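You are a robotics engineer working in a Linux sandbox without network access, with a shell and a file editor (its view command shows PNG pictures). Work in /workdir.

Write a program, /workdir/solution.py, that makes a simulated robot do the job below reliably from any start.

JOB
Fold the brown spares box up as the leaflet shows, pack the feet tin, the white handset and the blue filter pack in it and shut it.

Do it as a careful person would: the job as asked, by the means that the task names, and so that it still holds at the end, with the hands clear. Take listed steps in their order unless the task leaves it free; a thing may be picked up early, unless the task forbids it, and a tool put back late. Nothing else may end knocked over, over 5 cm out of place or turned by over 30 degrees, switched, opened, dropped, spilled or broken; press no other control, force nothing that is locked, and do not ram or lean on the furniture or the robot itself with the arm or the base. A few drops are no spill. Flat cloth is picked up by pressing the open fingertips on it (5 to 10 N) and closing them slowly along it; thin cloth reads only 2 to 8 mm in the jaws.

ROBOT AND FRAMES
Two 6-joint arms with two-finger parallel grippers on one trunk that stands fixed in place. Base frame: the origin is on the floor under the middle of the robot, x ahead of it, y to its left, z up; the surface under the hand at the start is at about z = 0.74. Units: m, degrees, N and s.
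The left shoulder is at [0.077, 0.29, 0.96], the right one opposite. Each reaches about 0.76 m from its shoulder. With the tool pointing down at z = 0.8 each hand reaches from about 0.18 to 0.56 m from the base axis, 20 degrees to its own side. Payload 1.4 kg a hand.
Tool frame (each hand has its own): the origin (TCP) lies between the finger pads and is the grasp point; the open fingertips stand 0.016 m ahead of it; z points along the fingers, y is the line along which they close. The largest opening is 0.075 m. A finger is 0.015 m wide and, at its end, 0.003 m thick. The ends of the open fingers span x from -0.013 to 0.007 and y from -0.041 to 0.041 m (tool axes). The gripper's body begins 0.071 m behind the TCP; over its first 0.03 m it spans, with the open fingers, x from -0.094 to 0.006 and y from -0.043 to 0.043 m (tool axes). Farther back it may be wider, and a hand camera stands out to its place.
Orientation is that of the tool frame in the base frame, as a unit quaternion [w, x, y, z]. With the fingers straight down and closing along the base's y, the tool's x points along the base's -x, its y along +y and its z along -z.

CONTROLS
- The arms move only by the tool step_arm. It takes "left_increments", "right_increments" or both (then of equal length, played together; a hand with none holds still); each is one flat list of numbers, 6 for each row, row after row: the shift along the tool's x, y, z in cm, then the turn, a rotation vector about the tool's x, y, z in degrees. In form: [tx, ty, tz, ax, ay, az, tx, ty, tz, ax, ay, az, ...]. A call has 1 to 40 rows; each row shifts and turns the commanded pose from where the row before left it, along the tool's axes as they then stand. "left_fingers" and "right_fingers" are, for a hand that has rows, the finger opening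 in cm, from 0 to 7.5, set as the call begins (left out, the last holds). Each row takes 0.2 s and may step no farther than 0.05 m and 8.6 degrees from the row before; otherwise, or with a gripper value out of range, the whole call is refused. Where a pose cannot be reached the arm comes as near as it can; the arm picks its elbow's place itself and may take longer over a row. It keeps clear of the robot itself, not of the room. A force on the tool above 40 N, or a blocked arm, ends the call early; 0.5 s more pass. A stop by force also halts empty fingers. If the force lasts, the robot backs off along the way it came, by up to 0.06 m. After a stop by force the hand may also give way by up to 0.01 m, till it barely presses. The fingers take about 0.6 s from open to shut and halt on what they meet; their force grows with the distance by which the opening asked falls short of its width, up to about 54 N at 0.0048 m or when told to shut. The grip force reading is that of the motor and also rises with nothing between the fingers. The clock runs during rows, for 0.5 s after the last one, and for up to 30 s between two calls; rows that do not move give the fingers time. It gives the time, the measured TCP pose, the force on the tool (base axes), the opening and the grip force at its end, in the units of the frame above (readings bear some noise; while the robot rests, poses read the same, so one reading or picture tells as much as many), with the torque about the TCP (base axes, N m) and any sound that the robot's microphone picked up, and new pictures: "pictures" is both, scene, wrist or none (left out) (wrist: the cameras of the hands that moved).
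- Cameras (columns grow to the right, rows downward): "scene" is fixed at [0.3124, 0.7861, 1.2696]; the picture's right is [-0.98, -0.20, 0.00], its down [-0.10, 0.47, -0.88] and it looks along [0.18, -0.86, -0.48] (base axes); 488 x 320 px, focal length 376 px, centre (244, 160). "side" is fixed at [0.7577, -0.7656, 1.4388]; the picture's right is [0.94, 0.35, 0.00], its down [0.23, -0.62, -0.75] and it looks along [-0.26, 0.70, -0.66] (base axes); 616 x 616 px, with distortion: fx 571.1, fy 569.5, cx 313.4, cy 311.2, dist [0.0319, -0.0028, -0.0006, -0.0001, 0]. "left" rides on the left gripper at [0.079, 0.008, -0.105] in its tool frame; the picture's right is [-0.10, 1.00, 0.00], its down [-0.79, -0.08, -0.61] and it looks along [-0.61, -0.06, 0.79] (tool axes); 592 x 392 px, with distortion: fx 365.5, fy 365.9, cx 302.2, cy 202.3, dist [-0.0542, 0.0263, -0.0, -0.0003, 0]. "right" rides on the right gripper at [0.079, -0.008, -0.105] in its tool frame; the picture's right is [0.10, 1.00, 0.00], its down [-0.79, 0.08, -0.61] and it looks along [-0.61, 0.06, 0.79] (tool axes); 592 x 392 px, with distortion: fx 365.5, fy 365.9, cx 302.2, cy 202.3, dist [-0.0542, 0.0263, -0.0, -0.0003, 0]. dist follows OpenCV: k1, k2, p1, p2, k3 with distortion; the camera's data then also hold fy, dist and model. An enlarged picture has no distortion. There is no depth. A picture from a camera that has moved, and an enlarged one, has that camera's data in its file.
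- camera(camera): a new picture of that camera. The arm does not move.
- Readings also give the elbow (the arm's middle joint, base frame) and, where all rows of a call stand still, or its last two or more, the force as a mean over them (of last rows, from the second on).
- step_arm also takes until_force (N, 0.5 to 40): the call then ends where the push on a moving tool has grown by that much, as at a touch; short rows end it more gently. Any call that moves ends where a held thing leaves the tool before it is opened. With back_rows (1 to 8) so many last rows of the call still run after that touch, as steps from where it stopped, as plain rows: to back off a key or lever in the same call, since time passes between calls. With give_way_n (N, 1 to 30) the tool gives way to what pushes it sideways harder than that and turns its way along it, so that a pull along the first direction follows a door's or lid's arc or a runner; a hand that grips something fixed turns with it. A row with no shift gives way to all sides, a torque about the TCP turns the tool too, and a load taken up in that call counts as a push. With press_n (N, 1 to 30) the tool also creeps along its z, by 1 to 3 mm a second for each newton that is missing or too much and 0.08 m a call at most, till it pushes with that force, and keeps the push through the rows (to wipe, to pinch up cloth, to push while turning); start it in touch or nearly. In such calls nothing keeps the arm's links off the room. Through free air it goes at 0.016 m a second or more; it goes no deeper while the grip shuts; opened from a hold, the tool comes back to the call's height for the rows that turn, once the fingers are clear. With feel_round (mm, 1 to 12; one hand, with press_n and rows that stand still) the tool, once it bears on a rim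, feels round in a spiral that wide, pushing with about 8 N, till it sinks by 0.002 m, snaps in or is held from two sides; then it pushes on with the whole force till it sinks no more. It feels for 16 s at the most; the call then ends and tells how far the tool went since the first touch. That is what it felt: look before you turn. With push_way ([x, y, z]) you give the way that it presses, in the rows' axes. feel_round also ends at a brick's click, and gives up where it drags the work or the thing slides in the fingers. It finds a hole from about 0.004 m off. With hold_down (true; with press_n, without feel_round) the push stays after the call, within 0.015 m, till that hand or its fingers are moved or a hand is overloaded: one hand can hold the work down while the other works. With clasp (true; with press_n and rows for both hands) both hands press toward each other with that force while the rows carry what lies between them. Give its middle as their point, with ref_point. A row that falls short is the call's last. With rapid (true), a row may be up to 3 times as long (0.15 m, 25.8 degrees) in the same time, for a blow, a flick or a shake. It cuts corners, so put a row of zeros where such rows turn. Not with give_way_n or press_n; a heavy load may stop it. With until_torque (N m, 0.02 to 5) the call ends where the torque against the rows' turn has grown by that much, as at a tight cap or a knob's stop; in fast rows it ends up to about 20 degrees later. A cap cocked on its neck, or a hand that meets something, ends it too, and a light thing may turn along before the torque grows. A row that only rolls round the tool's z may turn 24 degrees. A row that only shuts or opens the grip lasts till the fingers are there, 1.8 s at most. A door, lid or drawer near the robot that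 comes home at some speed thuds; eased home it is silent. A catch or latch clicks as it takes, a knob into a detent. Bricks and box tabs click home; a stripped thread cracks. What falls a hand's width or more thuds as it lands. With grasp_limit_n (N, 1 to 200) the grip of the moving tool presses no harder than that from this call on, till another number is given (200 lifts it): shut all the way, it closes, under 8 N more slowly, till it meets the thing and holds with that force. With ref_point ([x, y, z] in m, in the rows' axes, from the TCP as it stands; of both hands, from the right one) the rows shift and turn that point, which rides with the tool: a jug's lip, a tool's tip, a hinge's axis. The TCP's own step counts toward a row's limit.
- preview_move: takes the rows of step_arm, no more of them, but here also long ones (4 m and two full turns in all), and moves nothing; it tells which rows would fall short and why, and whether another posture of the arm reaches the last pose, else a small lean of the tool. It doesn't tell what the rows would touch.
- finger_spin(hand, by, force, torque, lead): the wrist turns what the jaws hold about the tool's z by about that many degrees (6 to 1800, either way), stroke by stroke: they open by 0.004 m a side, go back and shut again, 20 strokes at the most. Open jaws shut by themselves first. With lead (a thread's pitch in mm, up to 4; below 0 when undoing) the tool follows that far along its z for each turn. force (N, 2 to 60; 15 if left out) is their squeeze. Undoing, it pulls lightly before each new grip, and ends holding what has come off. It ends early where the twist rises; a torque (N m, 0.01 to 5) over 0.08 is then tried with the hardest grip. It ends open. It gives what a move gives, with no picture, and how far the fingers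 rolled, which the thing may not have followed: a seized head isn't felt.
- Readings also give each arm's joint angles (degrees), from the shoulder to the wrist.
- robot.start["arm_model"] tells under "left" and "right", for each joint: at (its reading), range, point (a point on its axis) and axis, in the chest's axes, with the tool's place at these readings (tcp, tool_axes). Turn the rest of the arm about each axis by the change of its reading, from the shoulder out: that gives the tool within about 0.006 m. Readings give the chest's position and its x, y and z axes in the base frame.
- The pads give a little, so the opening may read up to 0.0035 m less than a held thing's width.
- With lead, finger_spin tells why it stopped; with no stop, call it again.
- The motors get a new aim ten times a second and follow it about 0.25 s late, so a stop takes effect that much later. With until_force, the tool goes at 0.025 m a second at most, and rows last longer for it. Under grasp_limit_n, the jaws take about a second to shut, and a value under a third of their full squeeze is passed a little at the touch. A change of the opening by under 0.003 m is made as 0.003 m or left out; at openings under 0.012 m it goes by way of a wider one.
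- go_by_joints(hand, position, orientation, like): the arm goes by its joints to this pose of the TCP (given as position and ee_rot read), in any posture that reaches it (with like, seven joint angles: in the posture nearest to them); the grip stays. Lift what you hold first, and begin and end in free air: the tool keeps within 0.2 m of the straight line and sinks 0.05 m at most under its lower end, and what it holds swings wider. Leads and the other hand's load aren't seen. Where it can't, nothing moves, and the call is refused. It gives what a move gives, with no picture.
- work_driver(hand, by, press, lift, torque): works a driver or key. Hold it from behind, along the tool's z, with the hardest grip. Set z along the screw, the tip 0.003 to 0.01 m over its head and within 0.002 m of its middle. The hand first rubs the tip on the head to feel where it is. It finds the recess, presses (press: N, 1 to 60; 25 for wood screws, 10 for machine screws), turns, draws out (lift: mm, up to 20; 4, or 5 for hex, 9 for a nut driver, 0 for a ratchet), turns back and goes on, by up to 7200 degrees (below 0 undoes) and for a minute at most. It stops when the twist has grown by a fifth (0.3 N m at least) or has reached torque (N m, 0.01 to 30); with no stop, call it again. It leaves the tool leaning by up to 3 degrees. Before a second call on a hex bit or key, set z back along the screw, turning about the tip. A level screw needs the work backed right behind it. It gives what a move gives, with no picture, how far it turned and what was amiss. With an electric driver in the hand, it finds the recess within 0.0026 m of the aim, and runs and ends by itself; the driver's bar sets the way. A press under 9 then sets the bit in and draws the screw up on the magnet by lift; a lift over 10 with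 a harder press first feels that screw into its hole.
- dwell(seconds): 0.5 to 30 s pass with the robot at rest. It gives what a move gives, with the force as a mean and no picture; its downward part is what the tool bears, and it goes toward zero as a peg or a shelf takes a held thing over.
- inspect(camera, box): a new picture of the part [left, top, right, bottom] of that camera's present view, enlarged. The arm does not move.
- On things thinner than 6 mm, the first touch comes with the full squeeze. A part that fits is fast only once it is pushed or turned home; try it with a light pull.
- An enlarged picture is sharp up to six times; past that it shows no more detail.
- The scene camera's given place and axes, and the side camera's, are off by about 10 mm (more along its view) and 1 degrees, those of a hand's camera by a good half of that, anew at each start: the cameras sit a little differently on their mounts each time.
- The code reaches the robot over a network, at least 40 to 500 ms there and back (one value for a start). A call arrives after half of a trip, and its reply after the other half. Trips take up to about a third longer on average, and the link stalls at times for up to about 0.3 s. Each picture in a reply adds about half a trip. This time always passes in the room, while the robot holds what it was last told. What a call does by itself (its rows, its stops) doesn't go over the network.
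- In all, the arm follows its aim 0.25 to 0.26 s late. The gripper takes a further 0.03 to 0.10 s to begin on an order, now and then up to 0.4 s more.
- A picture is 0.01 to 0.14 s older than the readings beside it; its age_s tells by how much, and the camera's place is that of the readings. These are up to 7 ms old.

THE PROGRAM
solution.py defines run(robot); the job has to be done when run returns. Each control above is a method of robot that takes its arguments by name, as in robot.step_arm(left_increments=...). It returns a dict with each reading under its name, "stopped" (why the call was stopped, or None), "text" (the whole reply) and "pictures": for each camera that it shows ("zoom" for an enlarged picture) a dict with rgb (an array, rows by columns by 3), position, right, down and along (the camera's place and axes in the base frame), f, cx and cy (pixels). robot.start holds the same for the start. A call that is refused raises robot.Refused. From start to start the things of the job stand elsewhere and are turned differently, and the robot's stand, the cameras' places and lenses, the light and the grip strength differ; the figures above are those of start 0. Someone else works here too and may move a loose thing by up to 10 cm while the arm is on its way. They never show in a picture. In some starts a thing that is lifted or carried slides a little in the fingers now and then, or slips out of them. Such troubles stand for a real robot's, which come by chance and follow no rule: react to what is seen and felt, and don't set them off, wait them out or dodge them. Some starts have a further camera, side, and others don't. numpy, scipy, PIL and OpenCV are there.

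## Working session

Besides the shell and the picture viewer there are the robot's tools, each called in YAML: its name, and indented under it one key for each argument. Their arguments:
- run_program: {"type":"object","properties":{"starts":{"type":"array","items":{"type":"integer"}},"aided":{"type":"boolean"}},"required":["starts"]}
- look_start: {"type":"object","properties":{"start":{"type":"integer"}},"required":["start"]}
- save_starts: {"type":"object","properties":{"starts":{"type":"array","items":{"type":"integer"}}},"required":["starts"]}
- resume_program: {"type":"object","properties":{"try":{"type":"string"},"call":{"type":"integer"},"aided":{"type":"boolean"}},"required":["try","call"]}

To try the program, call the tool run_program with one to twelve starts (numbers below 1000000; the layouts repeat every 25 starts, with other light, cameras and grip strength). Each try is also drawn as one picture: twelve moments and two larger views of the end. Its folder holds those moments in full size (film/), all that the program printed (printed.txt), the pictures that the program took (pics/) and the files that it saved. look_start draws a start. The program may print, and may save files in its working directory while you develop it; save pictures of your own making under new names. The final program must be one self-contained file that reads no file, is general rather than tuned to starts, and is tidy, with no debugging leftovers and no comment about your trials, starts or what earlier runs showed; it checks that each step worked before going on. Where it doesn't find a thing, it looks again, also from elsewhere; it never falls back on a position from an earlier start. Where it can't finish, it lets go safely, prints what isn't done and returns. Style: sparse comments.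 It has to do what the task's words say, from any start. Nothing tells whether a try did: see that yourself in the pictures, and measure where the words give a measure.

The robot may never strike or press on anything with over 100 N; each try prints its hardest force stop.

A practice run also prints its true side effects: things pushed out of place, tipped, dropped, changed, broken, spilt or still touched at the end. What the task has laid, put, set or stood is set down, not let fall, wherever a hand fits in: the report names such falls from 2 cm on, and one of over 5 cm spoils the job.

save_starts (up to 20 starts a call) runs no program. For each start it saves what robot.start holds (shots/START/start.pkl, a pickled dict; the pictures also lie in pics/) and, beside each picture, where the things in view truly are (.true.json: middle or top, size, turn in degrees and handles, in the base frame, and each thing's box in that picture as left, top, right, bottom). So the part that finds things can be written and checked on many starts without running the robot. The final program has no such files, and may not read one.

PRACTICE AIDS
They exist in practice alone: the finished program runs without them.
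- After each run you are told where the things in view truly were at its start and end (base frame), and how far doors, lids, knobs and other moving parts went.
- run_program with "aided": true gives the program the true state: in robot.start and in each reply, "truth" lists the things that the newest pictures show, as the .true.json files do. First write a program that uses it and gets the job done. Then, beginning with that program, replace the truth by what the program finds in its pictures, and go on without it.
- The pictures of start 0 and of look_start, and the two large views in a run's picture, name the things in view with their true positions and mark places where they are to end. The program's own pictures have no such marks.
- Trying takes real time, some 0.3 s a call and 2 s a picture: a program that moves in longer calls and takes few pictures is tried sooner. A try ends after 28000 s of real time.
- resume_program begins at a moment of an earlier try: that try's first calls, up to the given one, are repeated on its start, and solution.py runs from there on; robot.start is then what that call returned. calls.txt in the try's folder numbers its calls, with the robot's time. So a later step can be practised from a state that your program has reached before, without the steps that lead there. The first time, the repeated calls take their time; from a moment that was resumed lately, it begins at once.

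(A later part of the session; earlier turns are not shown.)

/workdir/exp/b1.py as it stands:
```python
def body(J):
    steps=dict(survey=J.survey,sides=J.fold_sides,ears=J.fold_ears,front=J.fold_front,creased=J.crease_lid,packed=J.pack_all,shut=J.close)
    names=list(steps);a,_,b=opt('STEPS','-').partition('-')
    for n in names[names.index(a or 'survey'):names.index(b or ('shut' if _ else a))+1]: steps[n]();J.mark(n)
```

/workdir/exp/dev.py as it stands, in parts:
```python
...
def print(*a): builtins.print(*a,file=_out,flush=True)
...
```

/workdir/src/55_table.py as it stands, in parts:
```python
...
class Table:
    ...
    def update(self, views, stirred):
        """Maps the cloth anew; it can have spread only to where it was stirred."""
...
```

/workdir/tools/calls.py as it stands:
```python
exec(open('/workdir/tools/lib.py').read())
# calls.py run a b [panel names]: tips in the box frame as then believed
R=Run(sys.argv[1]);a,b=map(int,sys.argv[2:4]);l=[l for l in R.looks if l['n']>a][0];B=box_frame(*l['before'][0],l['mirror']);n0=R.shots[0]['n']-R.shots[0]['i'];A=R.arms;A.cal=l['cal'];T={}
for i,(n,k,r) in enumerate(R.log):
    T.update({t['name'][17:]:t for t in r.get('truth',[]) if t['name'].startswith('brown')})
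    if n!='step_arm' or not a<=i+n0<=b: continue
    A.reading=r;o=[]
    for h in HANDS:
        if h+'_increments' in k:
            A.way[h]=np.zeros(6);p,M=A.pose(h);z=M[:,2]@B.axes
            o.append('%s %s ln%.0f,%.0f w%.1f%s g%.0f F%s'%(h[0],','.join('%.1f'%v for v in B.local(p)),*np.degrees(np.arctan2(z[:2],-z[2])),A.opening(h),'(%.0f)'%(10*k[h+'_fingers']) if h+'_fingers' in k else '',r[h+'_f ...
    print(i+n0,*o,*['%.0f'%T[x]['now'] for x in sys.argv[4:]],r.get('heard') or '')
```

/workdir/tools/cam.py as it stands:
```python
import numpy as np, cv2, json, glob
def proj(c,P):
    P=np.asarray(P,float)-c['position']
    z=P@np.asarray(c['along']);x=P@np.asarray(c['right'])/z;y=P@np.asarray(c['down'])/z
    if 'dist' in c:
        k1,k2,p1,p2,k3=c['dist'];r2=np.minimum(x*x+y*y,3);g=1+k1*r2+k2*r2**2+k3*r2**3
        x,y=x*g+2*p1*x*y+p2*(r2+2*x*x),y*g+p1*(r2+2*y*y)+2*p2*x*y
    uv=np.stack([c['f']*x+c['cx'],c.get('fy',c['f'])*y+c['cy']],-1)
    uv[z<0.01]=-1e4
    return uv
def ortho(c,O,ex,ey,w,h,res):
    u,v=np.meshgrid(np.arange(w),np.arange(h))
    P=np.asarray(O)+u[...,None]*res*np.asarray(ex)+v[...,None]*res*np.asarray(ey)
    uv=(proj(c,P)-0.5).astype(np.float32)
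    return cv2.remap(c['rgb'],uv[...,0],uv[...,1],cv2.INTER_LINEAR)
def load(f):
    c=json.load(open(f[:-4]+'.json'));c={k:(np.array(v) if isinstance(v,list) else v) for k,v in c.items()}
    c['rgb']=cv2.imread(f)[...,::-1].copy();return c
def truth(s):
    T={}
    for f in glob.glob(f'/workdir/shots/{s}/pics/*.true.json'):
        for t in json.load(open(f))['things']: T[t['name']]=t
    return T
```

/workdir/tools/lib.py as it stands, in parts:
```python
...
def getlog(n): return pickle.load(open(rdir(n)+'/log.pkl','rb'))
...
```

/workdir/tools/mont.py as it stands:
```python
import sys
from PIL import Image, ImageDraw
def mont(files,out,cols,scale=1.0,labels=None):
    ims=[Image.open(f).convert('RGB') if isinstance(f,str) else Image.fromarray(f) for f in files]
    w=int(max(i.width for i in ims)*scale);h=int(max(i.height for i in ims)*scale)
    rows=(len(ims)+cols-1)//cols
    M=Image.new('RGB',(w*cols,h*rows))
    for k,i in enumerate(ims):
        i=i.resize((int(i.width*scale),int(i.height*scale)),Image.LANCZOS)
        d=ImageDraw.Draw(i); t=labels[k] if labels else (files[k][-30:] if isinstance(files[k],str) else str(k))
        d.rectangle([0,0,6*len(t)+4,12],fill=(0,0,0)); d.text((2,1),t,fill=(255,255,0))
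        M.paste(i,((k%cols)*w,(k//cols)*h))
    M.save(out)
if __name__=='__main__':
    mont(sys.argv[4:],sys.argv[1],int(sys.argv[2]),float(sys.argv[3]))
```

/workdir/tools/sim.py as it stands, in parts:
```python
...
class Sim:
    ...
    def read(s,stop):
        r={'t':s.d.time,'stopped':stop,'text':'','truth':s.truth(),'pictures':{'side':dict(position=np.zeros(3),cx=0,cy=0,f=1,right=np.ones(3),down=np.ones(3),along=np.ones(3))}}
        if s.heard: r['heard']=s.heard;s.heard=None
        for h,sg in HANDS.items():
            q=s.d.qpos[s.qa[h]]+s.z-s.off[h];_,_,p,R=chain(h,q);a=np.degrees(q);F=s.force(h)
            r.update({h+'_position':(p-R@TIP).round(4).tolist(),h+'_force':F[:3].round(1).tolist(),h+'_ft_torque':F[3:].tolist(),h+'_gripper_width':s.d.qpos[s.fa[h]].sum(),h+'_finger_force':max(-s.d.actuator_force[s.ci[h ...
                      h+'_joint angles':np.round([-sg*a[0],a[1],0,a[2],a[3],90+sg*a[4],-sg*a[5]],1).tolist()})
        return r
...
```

```bash
cd /workdir && A=("front wall" "wall top" "inner wall"); python3 tools/calls.py 054.14 692 740 "${A[@]}" | grep -v "(13)\|(10)" | cut -c1-80; echo; python3 tools/calls.py 047 620 664 "${A[@]}"| grep -v "(13)\|(10)"; echo; n=$(python3 tools/calls.py 051 100 900 | grep click | cut -d' ' -f1); python3 tools/calls.py 051 $((n-42)) $((n+2)) "${A[@]}" | grep -v "(13)\|(10)"; python3 - <<'E'
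exec(open('/workdir/tools/lib.py').read())
for n,i in (('054.5',743),('054.5',755),('054.14',745),('047',672)):
    T={}
    for _,_,r in getlog(n)[:i+1]: T.update({t['name'][17:]:t for t in r.get('truth',[])})
    print(n,i,{k:t['now'] for k,t in T.items() if 'now' in t and ('side' in k or 'front' in k or 'wall' in k)})
E
```

```text
692 l 16.6,-97.8,33.0 ln1,50 w75.0 g0 F0,0,2 21 76 19 
694 l 17.8,-69.5,61.2 ln1,50 w75.0 g0 F-2,-4,-2 78 76 19 
696 l 17.4,-75.1,59.8 ln1,50 w64.0(62) g1 F3,-1,-1 77 76 19 
698 l 17.3,-78.4,57.8 ln1,49 w49.8(50) g1 F4,-2,0 80 76 19 
700 l 16.0,-73.5,52.5 ln0,41 w44.2(45) g1 F-3,-3,-1 85 75 19 
702 l 17.9,-70.0,23.1 ln1,0 w44.2 g0 F2,-0,3 86 89 38 
704 l 18.8,-75.4,3.6 ln1,-1 w34.9(35) g1 F1,2,2 88 98 47 
706 l 18.8,-79.0,1.6 ln1,-1 w26.2(25) g8 F1,1,6 89 98 60 
708 l 18.5,-79.7,2.1 ln0,-1 w25.1(16) g17 F-2,3,0 89 96 62 
710 l 18.6,-86.7,2.4 ln1,-0 w8.5(0) g39 F-0,1,0 90 70 110 
714 l 18.7,-86.7,2.4 ln1,-0 w9.0(6) g22 F1,-1,0 90 83 98 
718 l 18.8,-86.5,2.4 ln1,-0 w8.5(6) g37 F0,0,0 90 84 96 
724 l 18.7,-86.8,2.4 ln1,-0 w49.6(50) g0 F1,-1,-0 89 86 93 
726 l 13.7,-84.8,62.7 ln-0,-0 w49.6 g0 F-0,-0,-2 89 86 93 
728 l 5.5,-79.4,61.4 ln-0,-0 w0.0(0) g31 F2,-1,0 89 86 93 
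730 l 4.6,-79.5,53.0 ln-0,-0 w0.0 g32 F0,1,0 89 86 93 
732 l 8.9,-80.2,46.8 ln0,-0 w0.0 g31 F-2,-1,6 89 86 93 
734 l 9.5,-80.1,44.8 ln1,-0 w0.0 g31 F1,-0,15 89 95 84 
736 l 10.8,-79.6,43.9 ln1,-0 w0.0 g31 F-2,0,24 89 95 84 
737 r 44.5,34.4,3.4 ln-20,-16 w0.0 g43 F2,4,3 89 95 84 
738 r 48.7,36.1,98.9 ln-21,-18 w0.0 g43 F-0,0,-0 89 95 84 
739 r 45.8,106.9,105.5 ln-21,-17 w0.0 g43 F-1,-3,0 89 95 84 
740 l 9.3,-80.0,47.0 ln0,-0 w0.0 g31 F-1,-0,2 89 95 84 

620 l 14.9,-99.4,34.6 ln-0,50 w75.1 g0 F0,-2,0 21 45 20 
622 l 14.7,-72.6,62.6 ln-0,49 w75.1 g0 F-2,-5,-1 72 45 20 
624 l 15.4,-76.0,60.1 ln-0,49 w64.5(62) g1 F-2,-2,-1 75 45 20 
626 l 15.4,-79.1,57.9 ln-0,50 w50.5(50) g1 F3,-2,1 78 45 20 
628 l 14.9,-74.0,54.5 ln-0,41 w44.8(45) g1 F-1,-2,-2 84 46 21 
630 l 16.4,-74.1,21.5 ln-0,-0 w44.8 g1 F2,0,3 88 90 41 
632 l 15.9,-76.2,5.3 ln-0,-0 w35.1(35) g1 F0,3,3 88 92 56 
634 l 15.8,-79.4,2.0 ln-0,-1 w24.8(25) g2 F1,1,4 89 93 66 
636 l 15.2,-80.5,3.0 ln-1,-0 w21.3(16) g14 F-0,3,1 88 85 78 
638 l 15.0,-86.1,3.1 ln-0,-1 w8.6(0) g36 F-0,1,-1 90 72 109 
642 l 14.8,-86.2,2.9 ln-0,-0 w8.6(6) g36 F1,1,-1 90 74 106 
646 l 14.8,-86.1,2.9 ln-0,-0 w8.6(6) g37 F1,1,0 90 75 105 
652 l 14.7,-86.4,2.9 ln-0,-0 w49.7(50) g0 F0,1,0 90 76 103 
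654 l 11.3,-85.3,64.5 ln-1,0 w49.7 g0 F1,0,-1 90 76 103 
656 l 2.7,-83.4,61.1 ln-1,-0 w0.0(0) g40 F1,-0,-0 90 76 102 
658 l 2.3,-82.8,52.4 ln-1,0 w0.0 g40 F0,1,2 90 76 102 
660 l 4.7,-85.7,47.5 ln-0,-0 w0.0 g39 F-1,1,4 90 78 101 
662 l 5.2,-85.4,46.1 ln-0,-0 w0.0 g40 F-1,0,14 90 81 98 click, click
664 l 6.0,-85.3,44.8 ln-0,-0 w0.0 g40 F-1,2,21 90 86 94 

654 l 16.0,-98.5,31.8 ln0,50 w75.1 g0 F-0,-1,2 22 49 18 
656 l 14.6,-69.0,63.2 ln-0,50 w75.1 g0 F-2,-5,-3 76 49 18 
658 l 15.3,-74.6,60.3 ln-0,50 w64.3(62) g2 F2,-2,-0 76 49 18 
660 l 14.5,-77.7,57.7 ln0,50 w50.0(50) g1 F3,-2,2 79 49 18 
662 l 14.8,-73.0,54.2 ln0,41 w44.5(45) g1 F1,-3,-1 84 50 18 
664 l 17.0,-71.8,20.2 ln0,-0 w44.5 g0 F2,-0,4 89 95 36 
666 l 16.9,-74.8,8.4 ln-0,-0 w34.7(35) g1 F-1,2,5 88 97 50 
668 l 18.2,-78.4,1.3 ln0,-1 w26.9(25) g1 F0,2,2 89 97 61 
670 l 16.8,-79.0,2.9 ln0,-0 w23.1(16) g13 F-3,4,2 89 90 71 
672 l 16.6,-85.0,2.2 ln0,-1 w8.5(0) g55 F1,1,-0 90 71 109 
676 l 16.2,-85.4,2.2 ln0,-0 w8.5(6) g36 F2,0,0 90 71 109 
680 l 16.2,-85.6,2.2 ln0,-0 w8.8(6) g20 F1,1,1 90 75 105 
686 l 16.1,-85.6,2.2 ln0,-0 w50.0(50) g0 F-0,0,-0 90 77 102 
688 l 13.3,-84.8,62.9 ln-0,-0 w50.0 g0 F-1,0,-2 90 77 102 
690 l 2.5,-80.3,60.0 ln-1,0 w0.0(0) g42 F2,-1,1 90 77 102 
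692 l 3.3,-80.9,50.5 ln-0,0 w0.0 g42 F-1,-0,1 90 77 102 
694 l 4.9,-81.9,46.7 ln0,-0 w0.0 g42 F-1,0,4 90 78 100 
696 l 5.6,-82.0,44.8 ln0,0 w0.0 g42 F-2,-0,15 89 81 98 click, click
698 l 6.1,-81.5,42.8 ln0,0 w0.0 g42 F-1,0,23 89 90 89 
054.5 743 {'left side': 89.8, 'left front ear': 89.6, 'front wall': 89.7, 'wall top': 69.7, 'back wall': 0.0, 'inner wall': 108.3, 'right side': 91.3, 'right front ear': 89.6}
054.5 755 {'left side': 89.8, 'left front ear': 89.6, 'front wall': 89.6, 'wall top': 70.2, 'back wall': 0.0, 'inner wall': 107.4, 'right side': 91.3, 'right front ear': 89.6}
054.14 745 {'right front ear': 89.6, 'right side': 90.0, 'front wall': 89.4, 'wall top': 95.0, 'inner wall': 84.0, 'back wall': -0.0, 'left front ear': 89.6, 'left side': 89.8}
047 672 {'inner wall': 90.2, 'right side': 89.1, 'wall top': 88.9, 'right front ear': 89.6, 'front wall': 89.3, 'back wall': 0.1, 'left front ear': 89.6, 'left side': 89.1}
```

```bash
cd /workdir; wc -l src/*.py exp/dev.py exp/b1.py
```

```text
   204 src/10_kin.py
   156 src/20_motion.py
   123 src/30_plan.py
   114 src/40_box.py
   262 src/50_sight.py
   170 src/55_table.py
   198 src/60_work.py
   127 src/65_move.py
   299 src/70_fold.py
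   130 src/75_order.py
    73 src/80_job.py
   123 exp/dev.py
     4 exp/b1.py
  1983 total
```

```bash
cd /workdir; cat src/70_fold.py
```

```text
# ---------------------------------------------------------------- folding

class Folder(Mover):
    """The single moves that fold the box."""

    def crease_frame(self, name):
        """Axes on a crease that lies on the table: x out along its panel, y along the crease."""
        panel = PANELS[name]
        out = cross(UP, panel.axis)[:2]
        return self.box.frame.sub(*panel.hinge[:2], out, (0, 1) if out[0] else (-1, 0))

    def pinch(self, name, length, along, top, pitch=(-20, 0, 20, 10), inside=48, headings=(90, -90)):
        """One fingertip presses just inside a crease while the other lifts the panel by its edge."""
        arms, frame, angle = self.arms, self.crease_frame(name), self.box.angles[name]
        if name == "inner":
            frame, angle = frame.sub(-RIDGE / 2, 0, (1, 0), (0, 1)), angle + self.box.angles["ridge"]

        def stages(c):
            poses = [frame.pose(-back, c.y, z, c.heading, roll, c.pitch, width / 2, (0, 0, -press))
                     for back, z, roll, width, press in ((17, 80, 0, 75, 0), (22, 3, -2, 75, 20),
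                                                         (22, 3, 33, 55, 25), (inside, 3, 33, 15, 25))]
            return [{c.hand: (poses, 75)}]

        nearest = self.back_hand if PANELS[name].parent == "lid" else self.front_hand
        c = self.plan(stages, hand={nearest: 0, other(nearest): 1}, heading=dict.fromkeys(headings, 0),
                      y=along, pitch=pitch)
        hand = c.hand

        def pose(tip, roll, width, press=0.0, share=1.0):
            return frame.pose(*tip, c.heading, roll, c.pitch, width / 2, (0, 0, -press), share)

        def inner_tip():
            p, R = arms.pose(hand)
            closing = R[:, 1] * np.sign(R[:, 1] @ frame.axes[:, 0])
            return np.r_[frame.local(p - closing * arms.opening(hand) / 2000)[:2], floor + CARD]

        def span(roll):
            rise = length * sind(angle) + back * sind(roll) - (back + edge) * sind(first)
            return back * cosd(roll) + np.sqrt(max(length ** 2 - rise ** 2, 0)) + CARD / 2 * sind(angle)

        flat, steep = angle < 10, angle > 50
        floor = 6 * abs(sind(c.pitch))
        edge = max(length * cosd(angle), 0) + CARD / 2 * sind(angle)
        tip = vec(-min(69 - edge, 22 if flat else inside), c.y, floor + 1)
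        first, last = 2 if steep else -2, 27 if flat or name == "inner" else 33
        arms.travel({hand: pose(tip + (5, 0, 80), first, 75)}, fingers=75, rest=0)
        self.go(hand, pose(tip + (5, 0, 10), first, 75))
        self.go(hand, pose(tip, first, 75), step=0.004)
        press = pose(tip, first, 75, 20, 0.1 if flat else 1.0 if steep else 0.7)[2]
        arms.bear(hand, press)
        tip = inner_tip()
        arms.bear(hand, press, pose(tip, first, edge - tip[0]), rest=2, fingers=edge - tip[0] - 8,
                  grasp_limit_n=17 if flat else 12)
        tip, back = inner_tip(), arms.opening(hand) - edge
        try:
            for rolls in np.array_split(np.linspace(first, last, 6)[1:], 1 if angle < 25 else 2):
                self.go(hand, *[pose(tip, roll, span(roll) - 3, 25) for roll in rolls], turn=8,
                        fingers=span(rolls[-1]) - 6)
            least = max(back * sind(top) / sind(top - last) + 4, 12)
            while angle >= 25 and arms.opening(hand) > least + 3:
                before = arms.opening(hand)
                width = max(before - 9, least)
                self.go(hand, pose(tip, last, width, 25), fingers=width)
                if arms.opening(hand) > before - 3:
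                    break
        except Hindered:
            tip = inner_tip()
        widths = np.linspace(arms.opening(hand), 75, 4)[1:]
        for roll, width, press in zip((0.65 * last, 0.3 * last, 0), widths, (17, 17, 8)):
            self.go(hand, pose(tip, roll, width, press), fingers=width, turn=8, rest=0)
        self.go(hand, pose(tip, 0, 75), pose(tip + 12 * UP, 0, 75), pose(tip + 80 * UP, 0, 75), rest=0)

    def push_side(self, k, depth=None):
        """Pushes a raised side inward; given a depth, right over and down to it, to set its crease."""
        frame, angle = self.crease_frame(("side", k)), self.box.angles["side", k]
        if depth:
            sweep = [(80, 1), (100, 3), (120, 4), (135, 5)]
            presses = [(142, 10), (146, 14), (148, 17), (152, 20), (154, 23), (157, 25), (160, 27), (160, 30)]
        else:
            sweep, presses = [(75, 0), (90, 1)], []

        def pose(c, a, push=0.0):
            x, z = polar(38, a) + polar(3, a - 90) + (0, 2)
            fx, fz = polar(push, min(a + 100, 258))
            return frame.pose(x, c.y, z, c.heading, c.lean, c.pitch, push=(fx, 0, fz))

        def start(c, z):
            return frame.pose(WALL * cosd(angle) + 17, c.y, z, c.heading, c.lean, c.pitch)

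        c = self.plan_held(lambda c: ([start(c, 85), start(c, 22), pose(c, *(sweep + presses)[-1])], 0),
                           hold_y=(160, 185, 230, 3), hand={self.front_hand: 0}, heading={90: 0, -90: 0},
                           y=(-35, -20, 0, 2), lean=(-20, -15, 20, 8), pitch=(-10, 0, 20, 8))
        self.begin_held(c, start(c, 85), 0)
        self.go(c.hand, start(c, 22), rest=0)
        self.go(c.hand, *[pose(c, a, push) for a, push in sweep], step=0.006)
        for a, push in presses:
            self.go(c.hand, pose(c, a, push), rest=2)
            if frame.local(self.arms.pose(c.hand)[0])[2] < depth:
                break
        self.go(c.hand, *[pose(c, a) for a, _ in (sweep + presses[:1])[::-1]], pose(c, 65),
                raised(pose(c, 65), 0.06), step=0.015, rest=0)

    def sweep_ear(self, k, end, top):
        """Sweeps an ear round, nearly flat against its side, so that it springs back square."""
        frame = self.box.frame.sub(k * HALF, end * EAR_HINGE, (-k, 0), (0, end))
        slant, angle = 40 * cosd(self.box.angles["side", k]), self.box.angles["ear", k, end]
        radius = 36 if end == BACK else 42

        def pose(c, a, gap=0.0, push=0.0):
            heading, normal = c.heading + c.turn * a, polar(1, -a)
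            finger = frame.local(finger_points(frame.pose(0, 0, 24, heading, c.lean_x, c.lean_y), 0))
            lead = (finger[finger[:, 2] < WALL + 1, :2] @ normal).max() + CARD / 2 + gap
            x, y = polar(radius, 90 - a) - lead * normal - (slant, 0)
            return frame.pose(x, y, 24, heading, c.lean_x, c.lean_y, push=(*(push * normal), 0))

        def work(c):
            return [raised(pose(c, angle, 9), 0.06), pose(c, angle, 9), pose(c, 90), pose(c, top)], 0

        hand = self.back_hand if end == BACK else self.front_hand
        c = self.plan_held(work, hold_y=(-45, -25 * end, 45, 2), hand={hand: 0},
                           heading=(35, 70, 110, 4) if k == NEAR else (90, 150, 200, 3),
                           turn=(-0.75, 0, 0, 2), lean_x=(-30, 0, 25, 6), lean_y=(-35, -10, 15, 6))
        self.begin_held(c, raised(pose(c, angle, 9), 0.06), 0)
        self.go(hand, pose(c, angle, 9), step=0.015, rest=0)
        self.go(hand, *[pose(c, a, push=0.9) for a in np.linspace(angle, top, 12)], step=0.012)
        self.go(hand, *[pose(c, a) for a in (150, 120, 95, 75)], raised(pose(c, 75), 0.07), rest=0)

    def plan_front(self, poses, opening):
        return self.plan_held(lambda c: (poses, opening), hold_y=(10, 35, 50, 2), hand={self.front_hand: 0})

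    def crease_ridge(self):
        """Raises the front wall, then bends it at its top crease with the jaws right up to that."""
        frame, hand = self.crease_frame("front"), self.front_hand
        wall, ridge, inner = (self.box.angles[name] for name in ("front", "ridge", "inner"))

        def held(angle, lean, beyond, lift=0.0, seat=0.0):
            x, z = polar(WALL, angle) + polar(beyond, 90 + lean) + (0, CARD / 2)
            fx, fz = polar(lift, angle + 90) - polar(seat, 90 + lean)
            return frame.pose(x, -15, z, 90, lean, push=(fx, 0, fz))

        def at_edge(beyond):
            x, z = polar(WALL, wall) + polar(RIDGE, wall + ridge) + polar(beyond, wall + ridge + inner)
            return frame.pose(x, -15, max(z + 2, 15), 90, first)

        def go(*poses, **options):
            self.go(hand, *poses, step=0.008, rest=2, **options)

        first = np.clip(wall + ridge + inner - 90, -50, 15)
        c = self.plan_front([at_edge(30), held(88, 15, 36), held(35, 12, 65), held(0, 18, 2)], 26)
        self.begin_held(c, raised(at_edge(60), 0.07), 24)
        self.go(hand, at_edge(60), step=0.015, rest=0)
        go(at_edge(30))
        self.squeeze(hand, 0, 15)
        if not 1.2 < self.arms.opening(hand) < 6:
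            raise Hindered("the jaws missed the inner wall")
        go(*[held(a, max(lean, first), 36, 1.5)
             for a, lean in ((12, -48), (25, -40), (45, -22), (65, -2), (86, 13)) if a > wall])
        go(held(65, -8, 36), held(42, -28, 36))
        self.squeeze(hand, 26)
        go(held(42, -28, 2))
        self.squeeze(hand, 0)
        go(*[held(42 - 40 * t, -28 + 46 * t, 2, seat=4) for t in (0.25, 0.5, 0.75, 1)])
        go(held(0, 18, 2, seat=7), fingers=7)
        self.squeeze(hand, 0)
        go(held(20, 16, 3), held(35, 12, 3))
        self.squeeze(hand, 30)
        self.go(hand, held(35, 12, 75), step=0.015, rest=0)

    def roll_front(self):
        """Stands the front wall up, rolls it over the ears and presses its tabs into their slots."""
        frame, hand = self.crease_frame("front"), self.front_hand

        def behind(angle, lean, width, push=0.0, height=37):
            x, z = polar(height, angle) + polar(CARD / 2, angle - 90) + (0, CARD / 2)
            fx, fz = polar(push, angle + 90)
            return frame.pose(x, -15, z, 90, lean, 0, -width / 2, (fx, 0, fz))

        def astride(angle, width, z, press=0.0):
            x = CARD / 2 + 1.5 * z * cosd(angle)
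            return frame.pose(x, -15, z, 90, 0, 0, -width / 2, (0, 0, -press), -1)

        def on_ridge(z):
            return frame.pose(-5, -5, z, 130)

        def go(*poses, **options):
            self.go(hand, *poses, step=0.008, rest=2, **options)

        start = frame.pose(65, -15, 30, 90, -50, 0, -37)
        c = self.plan_front([start, behind(83, -50, 75), astride(81, 45, 28), on_ridge(50)], 45)
        self.begin_held(c, raised(start, 0.07), 75)
        self.go(hand, start, behind(max(self.box.angles["front"] - 15, 6), -50, 75))
        go(behind(50, -50, 75, 1), behind(70, -50, 75, 2.5), behind(83, -50, 75, 3))
        for lean, width in ((-50, 62), (-50, 50), (-40, 45)):
            go(behind(81, lean, width, 2.5), fingers=width, grasp_limit_n=20)
        go(behind(81, -20, 45, 1, 28), astride(81, 45, 28, 6))
        for angle, width, z in ((83, 35, 20), (86, 25, 17), (88, 16, 17)):
            go(astride(angle, width, z, 9), fingers=width)
        go(astride(90, 10, 12), fingers=0, grasp_limit_n=HARD)
        for width in (13, 6, 13, 6, 10, 13, 50):
            self.squeeze(hand, width)
        self.go(hand, astride(90, 10, 65), step=0.015, rest=0)
        self.go(hand, on_ridge(60), fingers=0, rest=2)
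        self.go(hand, on_ridge(50), step=0.004)
        for force in (10, 18, 25):
            self.arms.bear(hand, -force * UP, rest=2)

    def plan_packed(self, work, avoid=None, press=16, **ranges):
        """Plans work on the lid while the other hand holds the box down by the tin in it."""
        x, y, z = self.box.frame.local(self.tin.frame().at(0, 0, self.tin.size[2] + CARD))
        return self.plan_held(work, avoid, press, z, hold_x=(x - 2, x + 4, x + 10, 1), hold_y=(y - 10, y - 4, y + 2, 1),
                              hand={self.back_hand: 0}, **ranges)

    def raise_lid(self):
        """Sets the flap's crease, then lifts the lid by it, pulling so that the back wall folds."""
        frame, hand = self.box.frame, self.back_hand
        angle = self.box.angles["back"] + self.box.angles["lid"]
        first = np.clip(angle + self.box.angles["flap"] - 80, -30, 20)

        def pose(c, a, lean, beyond=18.0, pull=0.0, out=0.0):
            y, z = polar(WALL + LID, a) + polar(beyond, 90 + lean) + (HALF + out, CARD / 2)
            return frame.pose(c.x, y, z, 180, c.lean_x, lean, push=(0, *polar(pull, a + 11)))

        def work(c):
            return [raised(pose(c, angle, first, out=18), 0.07), pose(c, angle, first, out=18), pose(c, 0, 24),
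                    pose(c, 45, 20), pose(c, c.top, c.last)], 40

        c = self.plan_packed(work, x=(-20, 0, 30, 2), top=(65, 82, 82, 8), last=(5, 15, 20, 2), lean_x=(-25, 0, 0, 4))
        self.begin_held(c, raised(pose(c, angle, first, out=18), 0.07), 40)
        self.go(hand, pose(c, angle, first, out=18), step=0.015)
        self.go(hand, pose(c, angle, first), step=0.008, rest=0)
        self.go(hand, pose(c, angle, first), fingers=0, grasp_limit_n=20, rest=4)
        if not 1.2 < self.arms.opening(hand) < 8:
            raise Hindered("the jaws missed the flap")
        if angle < 10:
            self.go(hand, *[pose(c, 0, lean) for lean in np.linspace(first, 24, 5)], grasp_limit_n=HARD)
        self.go(hand, *[pose(c, a, np.interp(a, (0, 45, c.top), (24, 20, c.last)), pull=4)
                        for a in np.linspace(angle + 8, c.top, 8)], step=0.012, grasp_limit_n=25)
        self.go(hand, pose(c, 60, 15), pose(c, 48, 12), pose(c, 36, 5), step=0.012)
        self.squeeze(hand, 44)
        self.go(hand, pose(c, 36, 5, 70), pose(c, 36, 5, 70, out=60), rest=0)

    def shut_lid(self):
        """One hand swings the lid over, then backs the box while the other tucks the flap in."""
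        arms, frame, back, front = self.arms, self.box.frame, self.back_hand, self.front_hand
        angle, flap = self.box.angles["back"] + 0.8 * self.box.angles["lid"], self.box.angles["flap"]

        def hinge(a):
            return polar(WALL, min(a, 90)) + (HALF, CARD / 2)

        def under(c, a, gap=6.0, push=0.8):
            lean = np.interp(a, (35, 90), (-45, c.lean))
            along = max(270 + lean, 180 + a)
            y, z = hinge(a) + polar(LID, a) + polar(36, along) + polar(gap, along + 90)
            return frame.pose(c.x, y, z, 180, c.lean_x, lean, push=(0, *polar(push, a + 90)))

        def on_lid(c, a, radius, gap=3.0):
            y, z = hinge(a) + polar(radius, a) + polar(gap, a - 90)
            return frame.pose(c.x, y, z, 180, c.lean_x, c.lean, push=(0, *polar(0.9, a + 90)))

        def backing(c, y, z, push=0.0):
            return frame.pose(10, y, z, 180, c.lean_x, c.lean, push=(0, -push, 0))

        def astride(y, z, lean, push=(0, 0)):
            y, z = polar(16, lean) + (y, z)
            return frame.pose(0, y, z, 180, 0, lean, push=(0, *push))

        def on_flap(a, fold, gap=2.5, push=0.0):
            tip = hinge(a) + polar(LID, a) + polar(20, a + fold) + polar(gap, a + fold - 90)
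            return astride(*tip, max(a - 134, 27), polar(push, a + fold + 90))

        def work(c):
            return [under(c, angle, 35), under(c, 90), on_lid(c, 133, 128)], 0

        halfway = frame.world(Shape({**self.box.angles, "back": 90, "lid": 42}).rim(carried_by(["lid"]))[0])
        c = self.plan_packed(work, halfway, 10, hold_heading=(170, 180, 190, 1), hold_lean_x=(-10, 0, 10, 3),
                             hold_lean_y=(35, 43, 48, 1), x=(-10, 0, 30, 3), lean=(-40, -20, -15, 4),
                             lean_x=(-25, 0, 0, 4))
        self.begin_held(c, raised(under(c, angle, 60), 0.08), 0)
        self.go(back, under(c, angle, 60, 0), under(c, angle, 14, 0), step=0.015, rest=0)
        self.go(back, *[under(c, a) for a in np.linspace(angle + 3, 90, 6)],
                *[on_lid(c, a, 128) for a in (100, 111, 122, 133)], step=0.012)
        radius = np.linalg.norm(frame.local(arms.pose(back)[0])[1:] - hinge(90))
        arms.bear(front, NO_PUSH)
        p, R = arms.pose(front)
        self.go(front, (p + 0.004 * UP, R), (p + 0.008 * UP - 0.09 * R[:, 2], R),
                frame.pose(0, -150, 110, 180, 0, 30), step=0.02, rest=0)
        self.go(back, on_lid(c, 142, radius), on_lid(c, 151, radius), step=0.012)
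        self.go(front, on_flap(151, flap, 35), on_flap(151, flap, 12), fingers=30, rest=0)
        self.go(front, on_flap(153, flap + 8, push=0.8), step=0.005)
        self.go(back, on_lid(c, 151, radius, 25)[:2], backing(c, HALF + 20, 75), backing(c, HALF + 20, 34), rest=0)
        self.go(back, backing(c, HALF + 4, 34), step=0.005)
        tuck = [on_flap(158, max(flap + 8, 82), push=1.5), on_flap(162, 104, push=4)]
        arms.move({front: tuck, back: [backing(c, HALF + 3, 34, push) for push in (1.5, 4)]}, step=0.005)
        self.go(front, on_flap(166, 112, push=4), on_flap(170, 110, push=4), step=0.005)
        arms.move({front: [astride(-76, 54, 25), astride(-83, 53, 5)], back: [backing(c, HALF + 4, 34)]}, step=0.005)
        self.go(front, astride(-84, 49, 0, (0, -5)), step=0.005, rest=2)
        self.go(back, backing(c, HALF + 15, 34))
```

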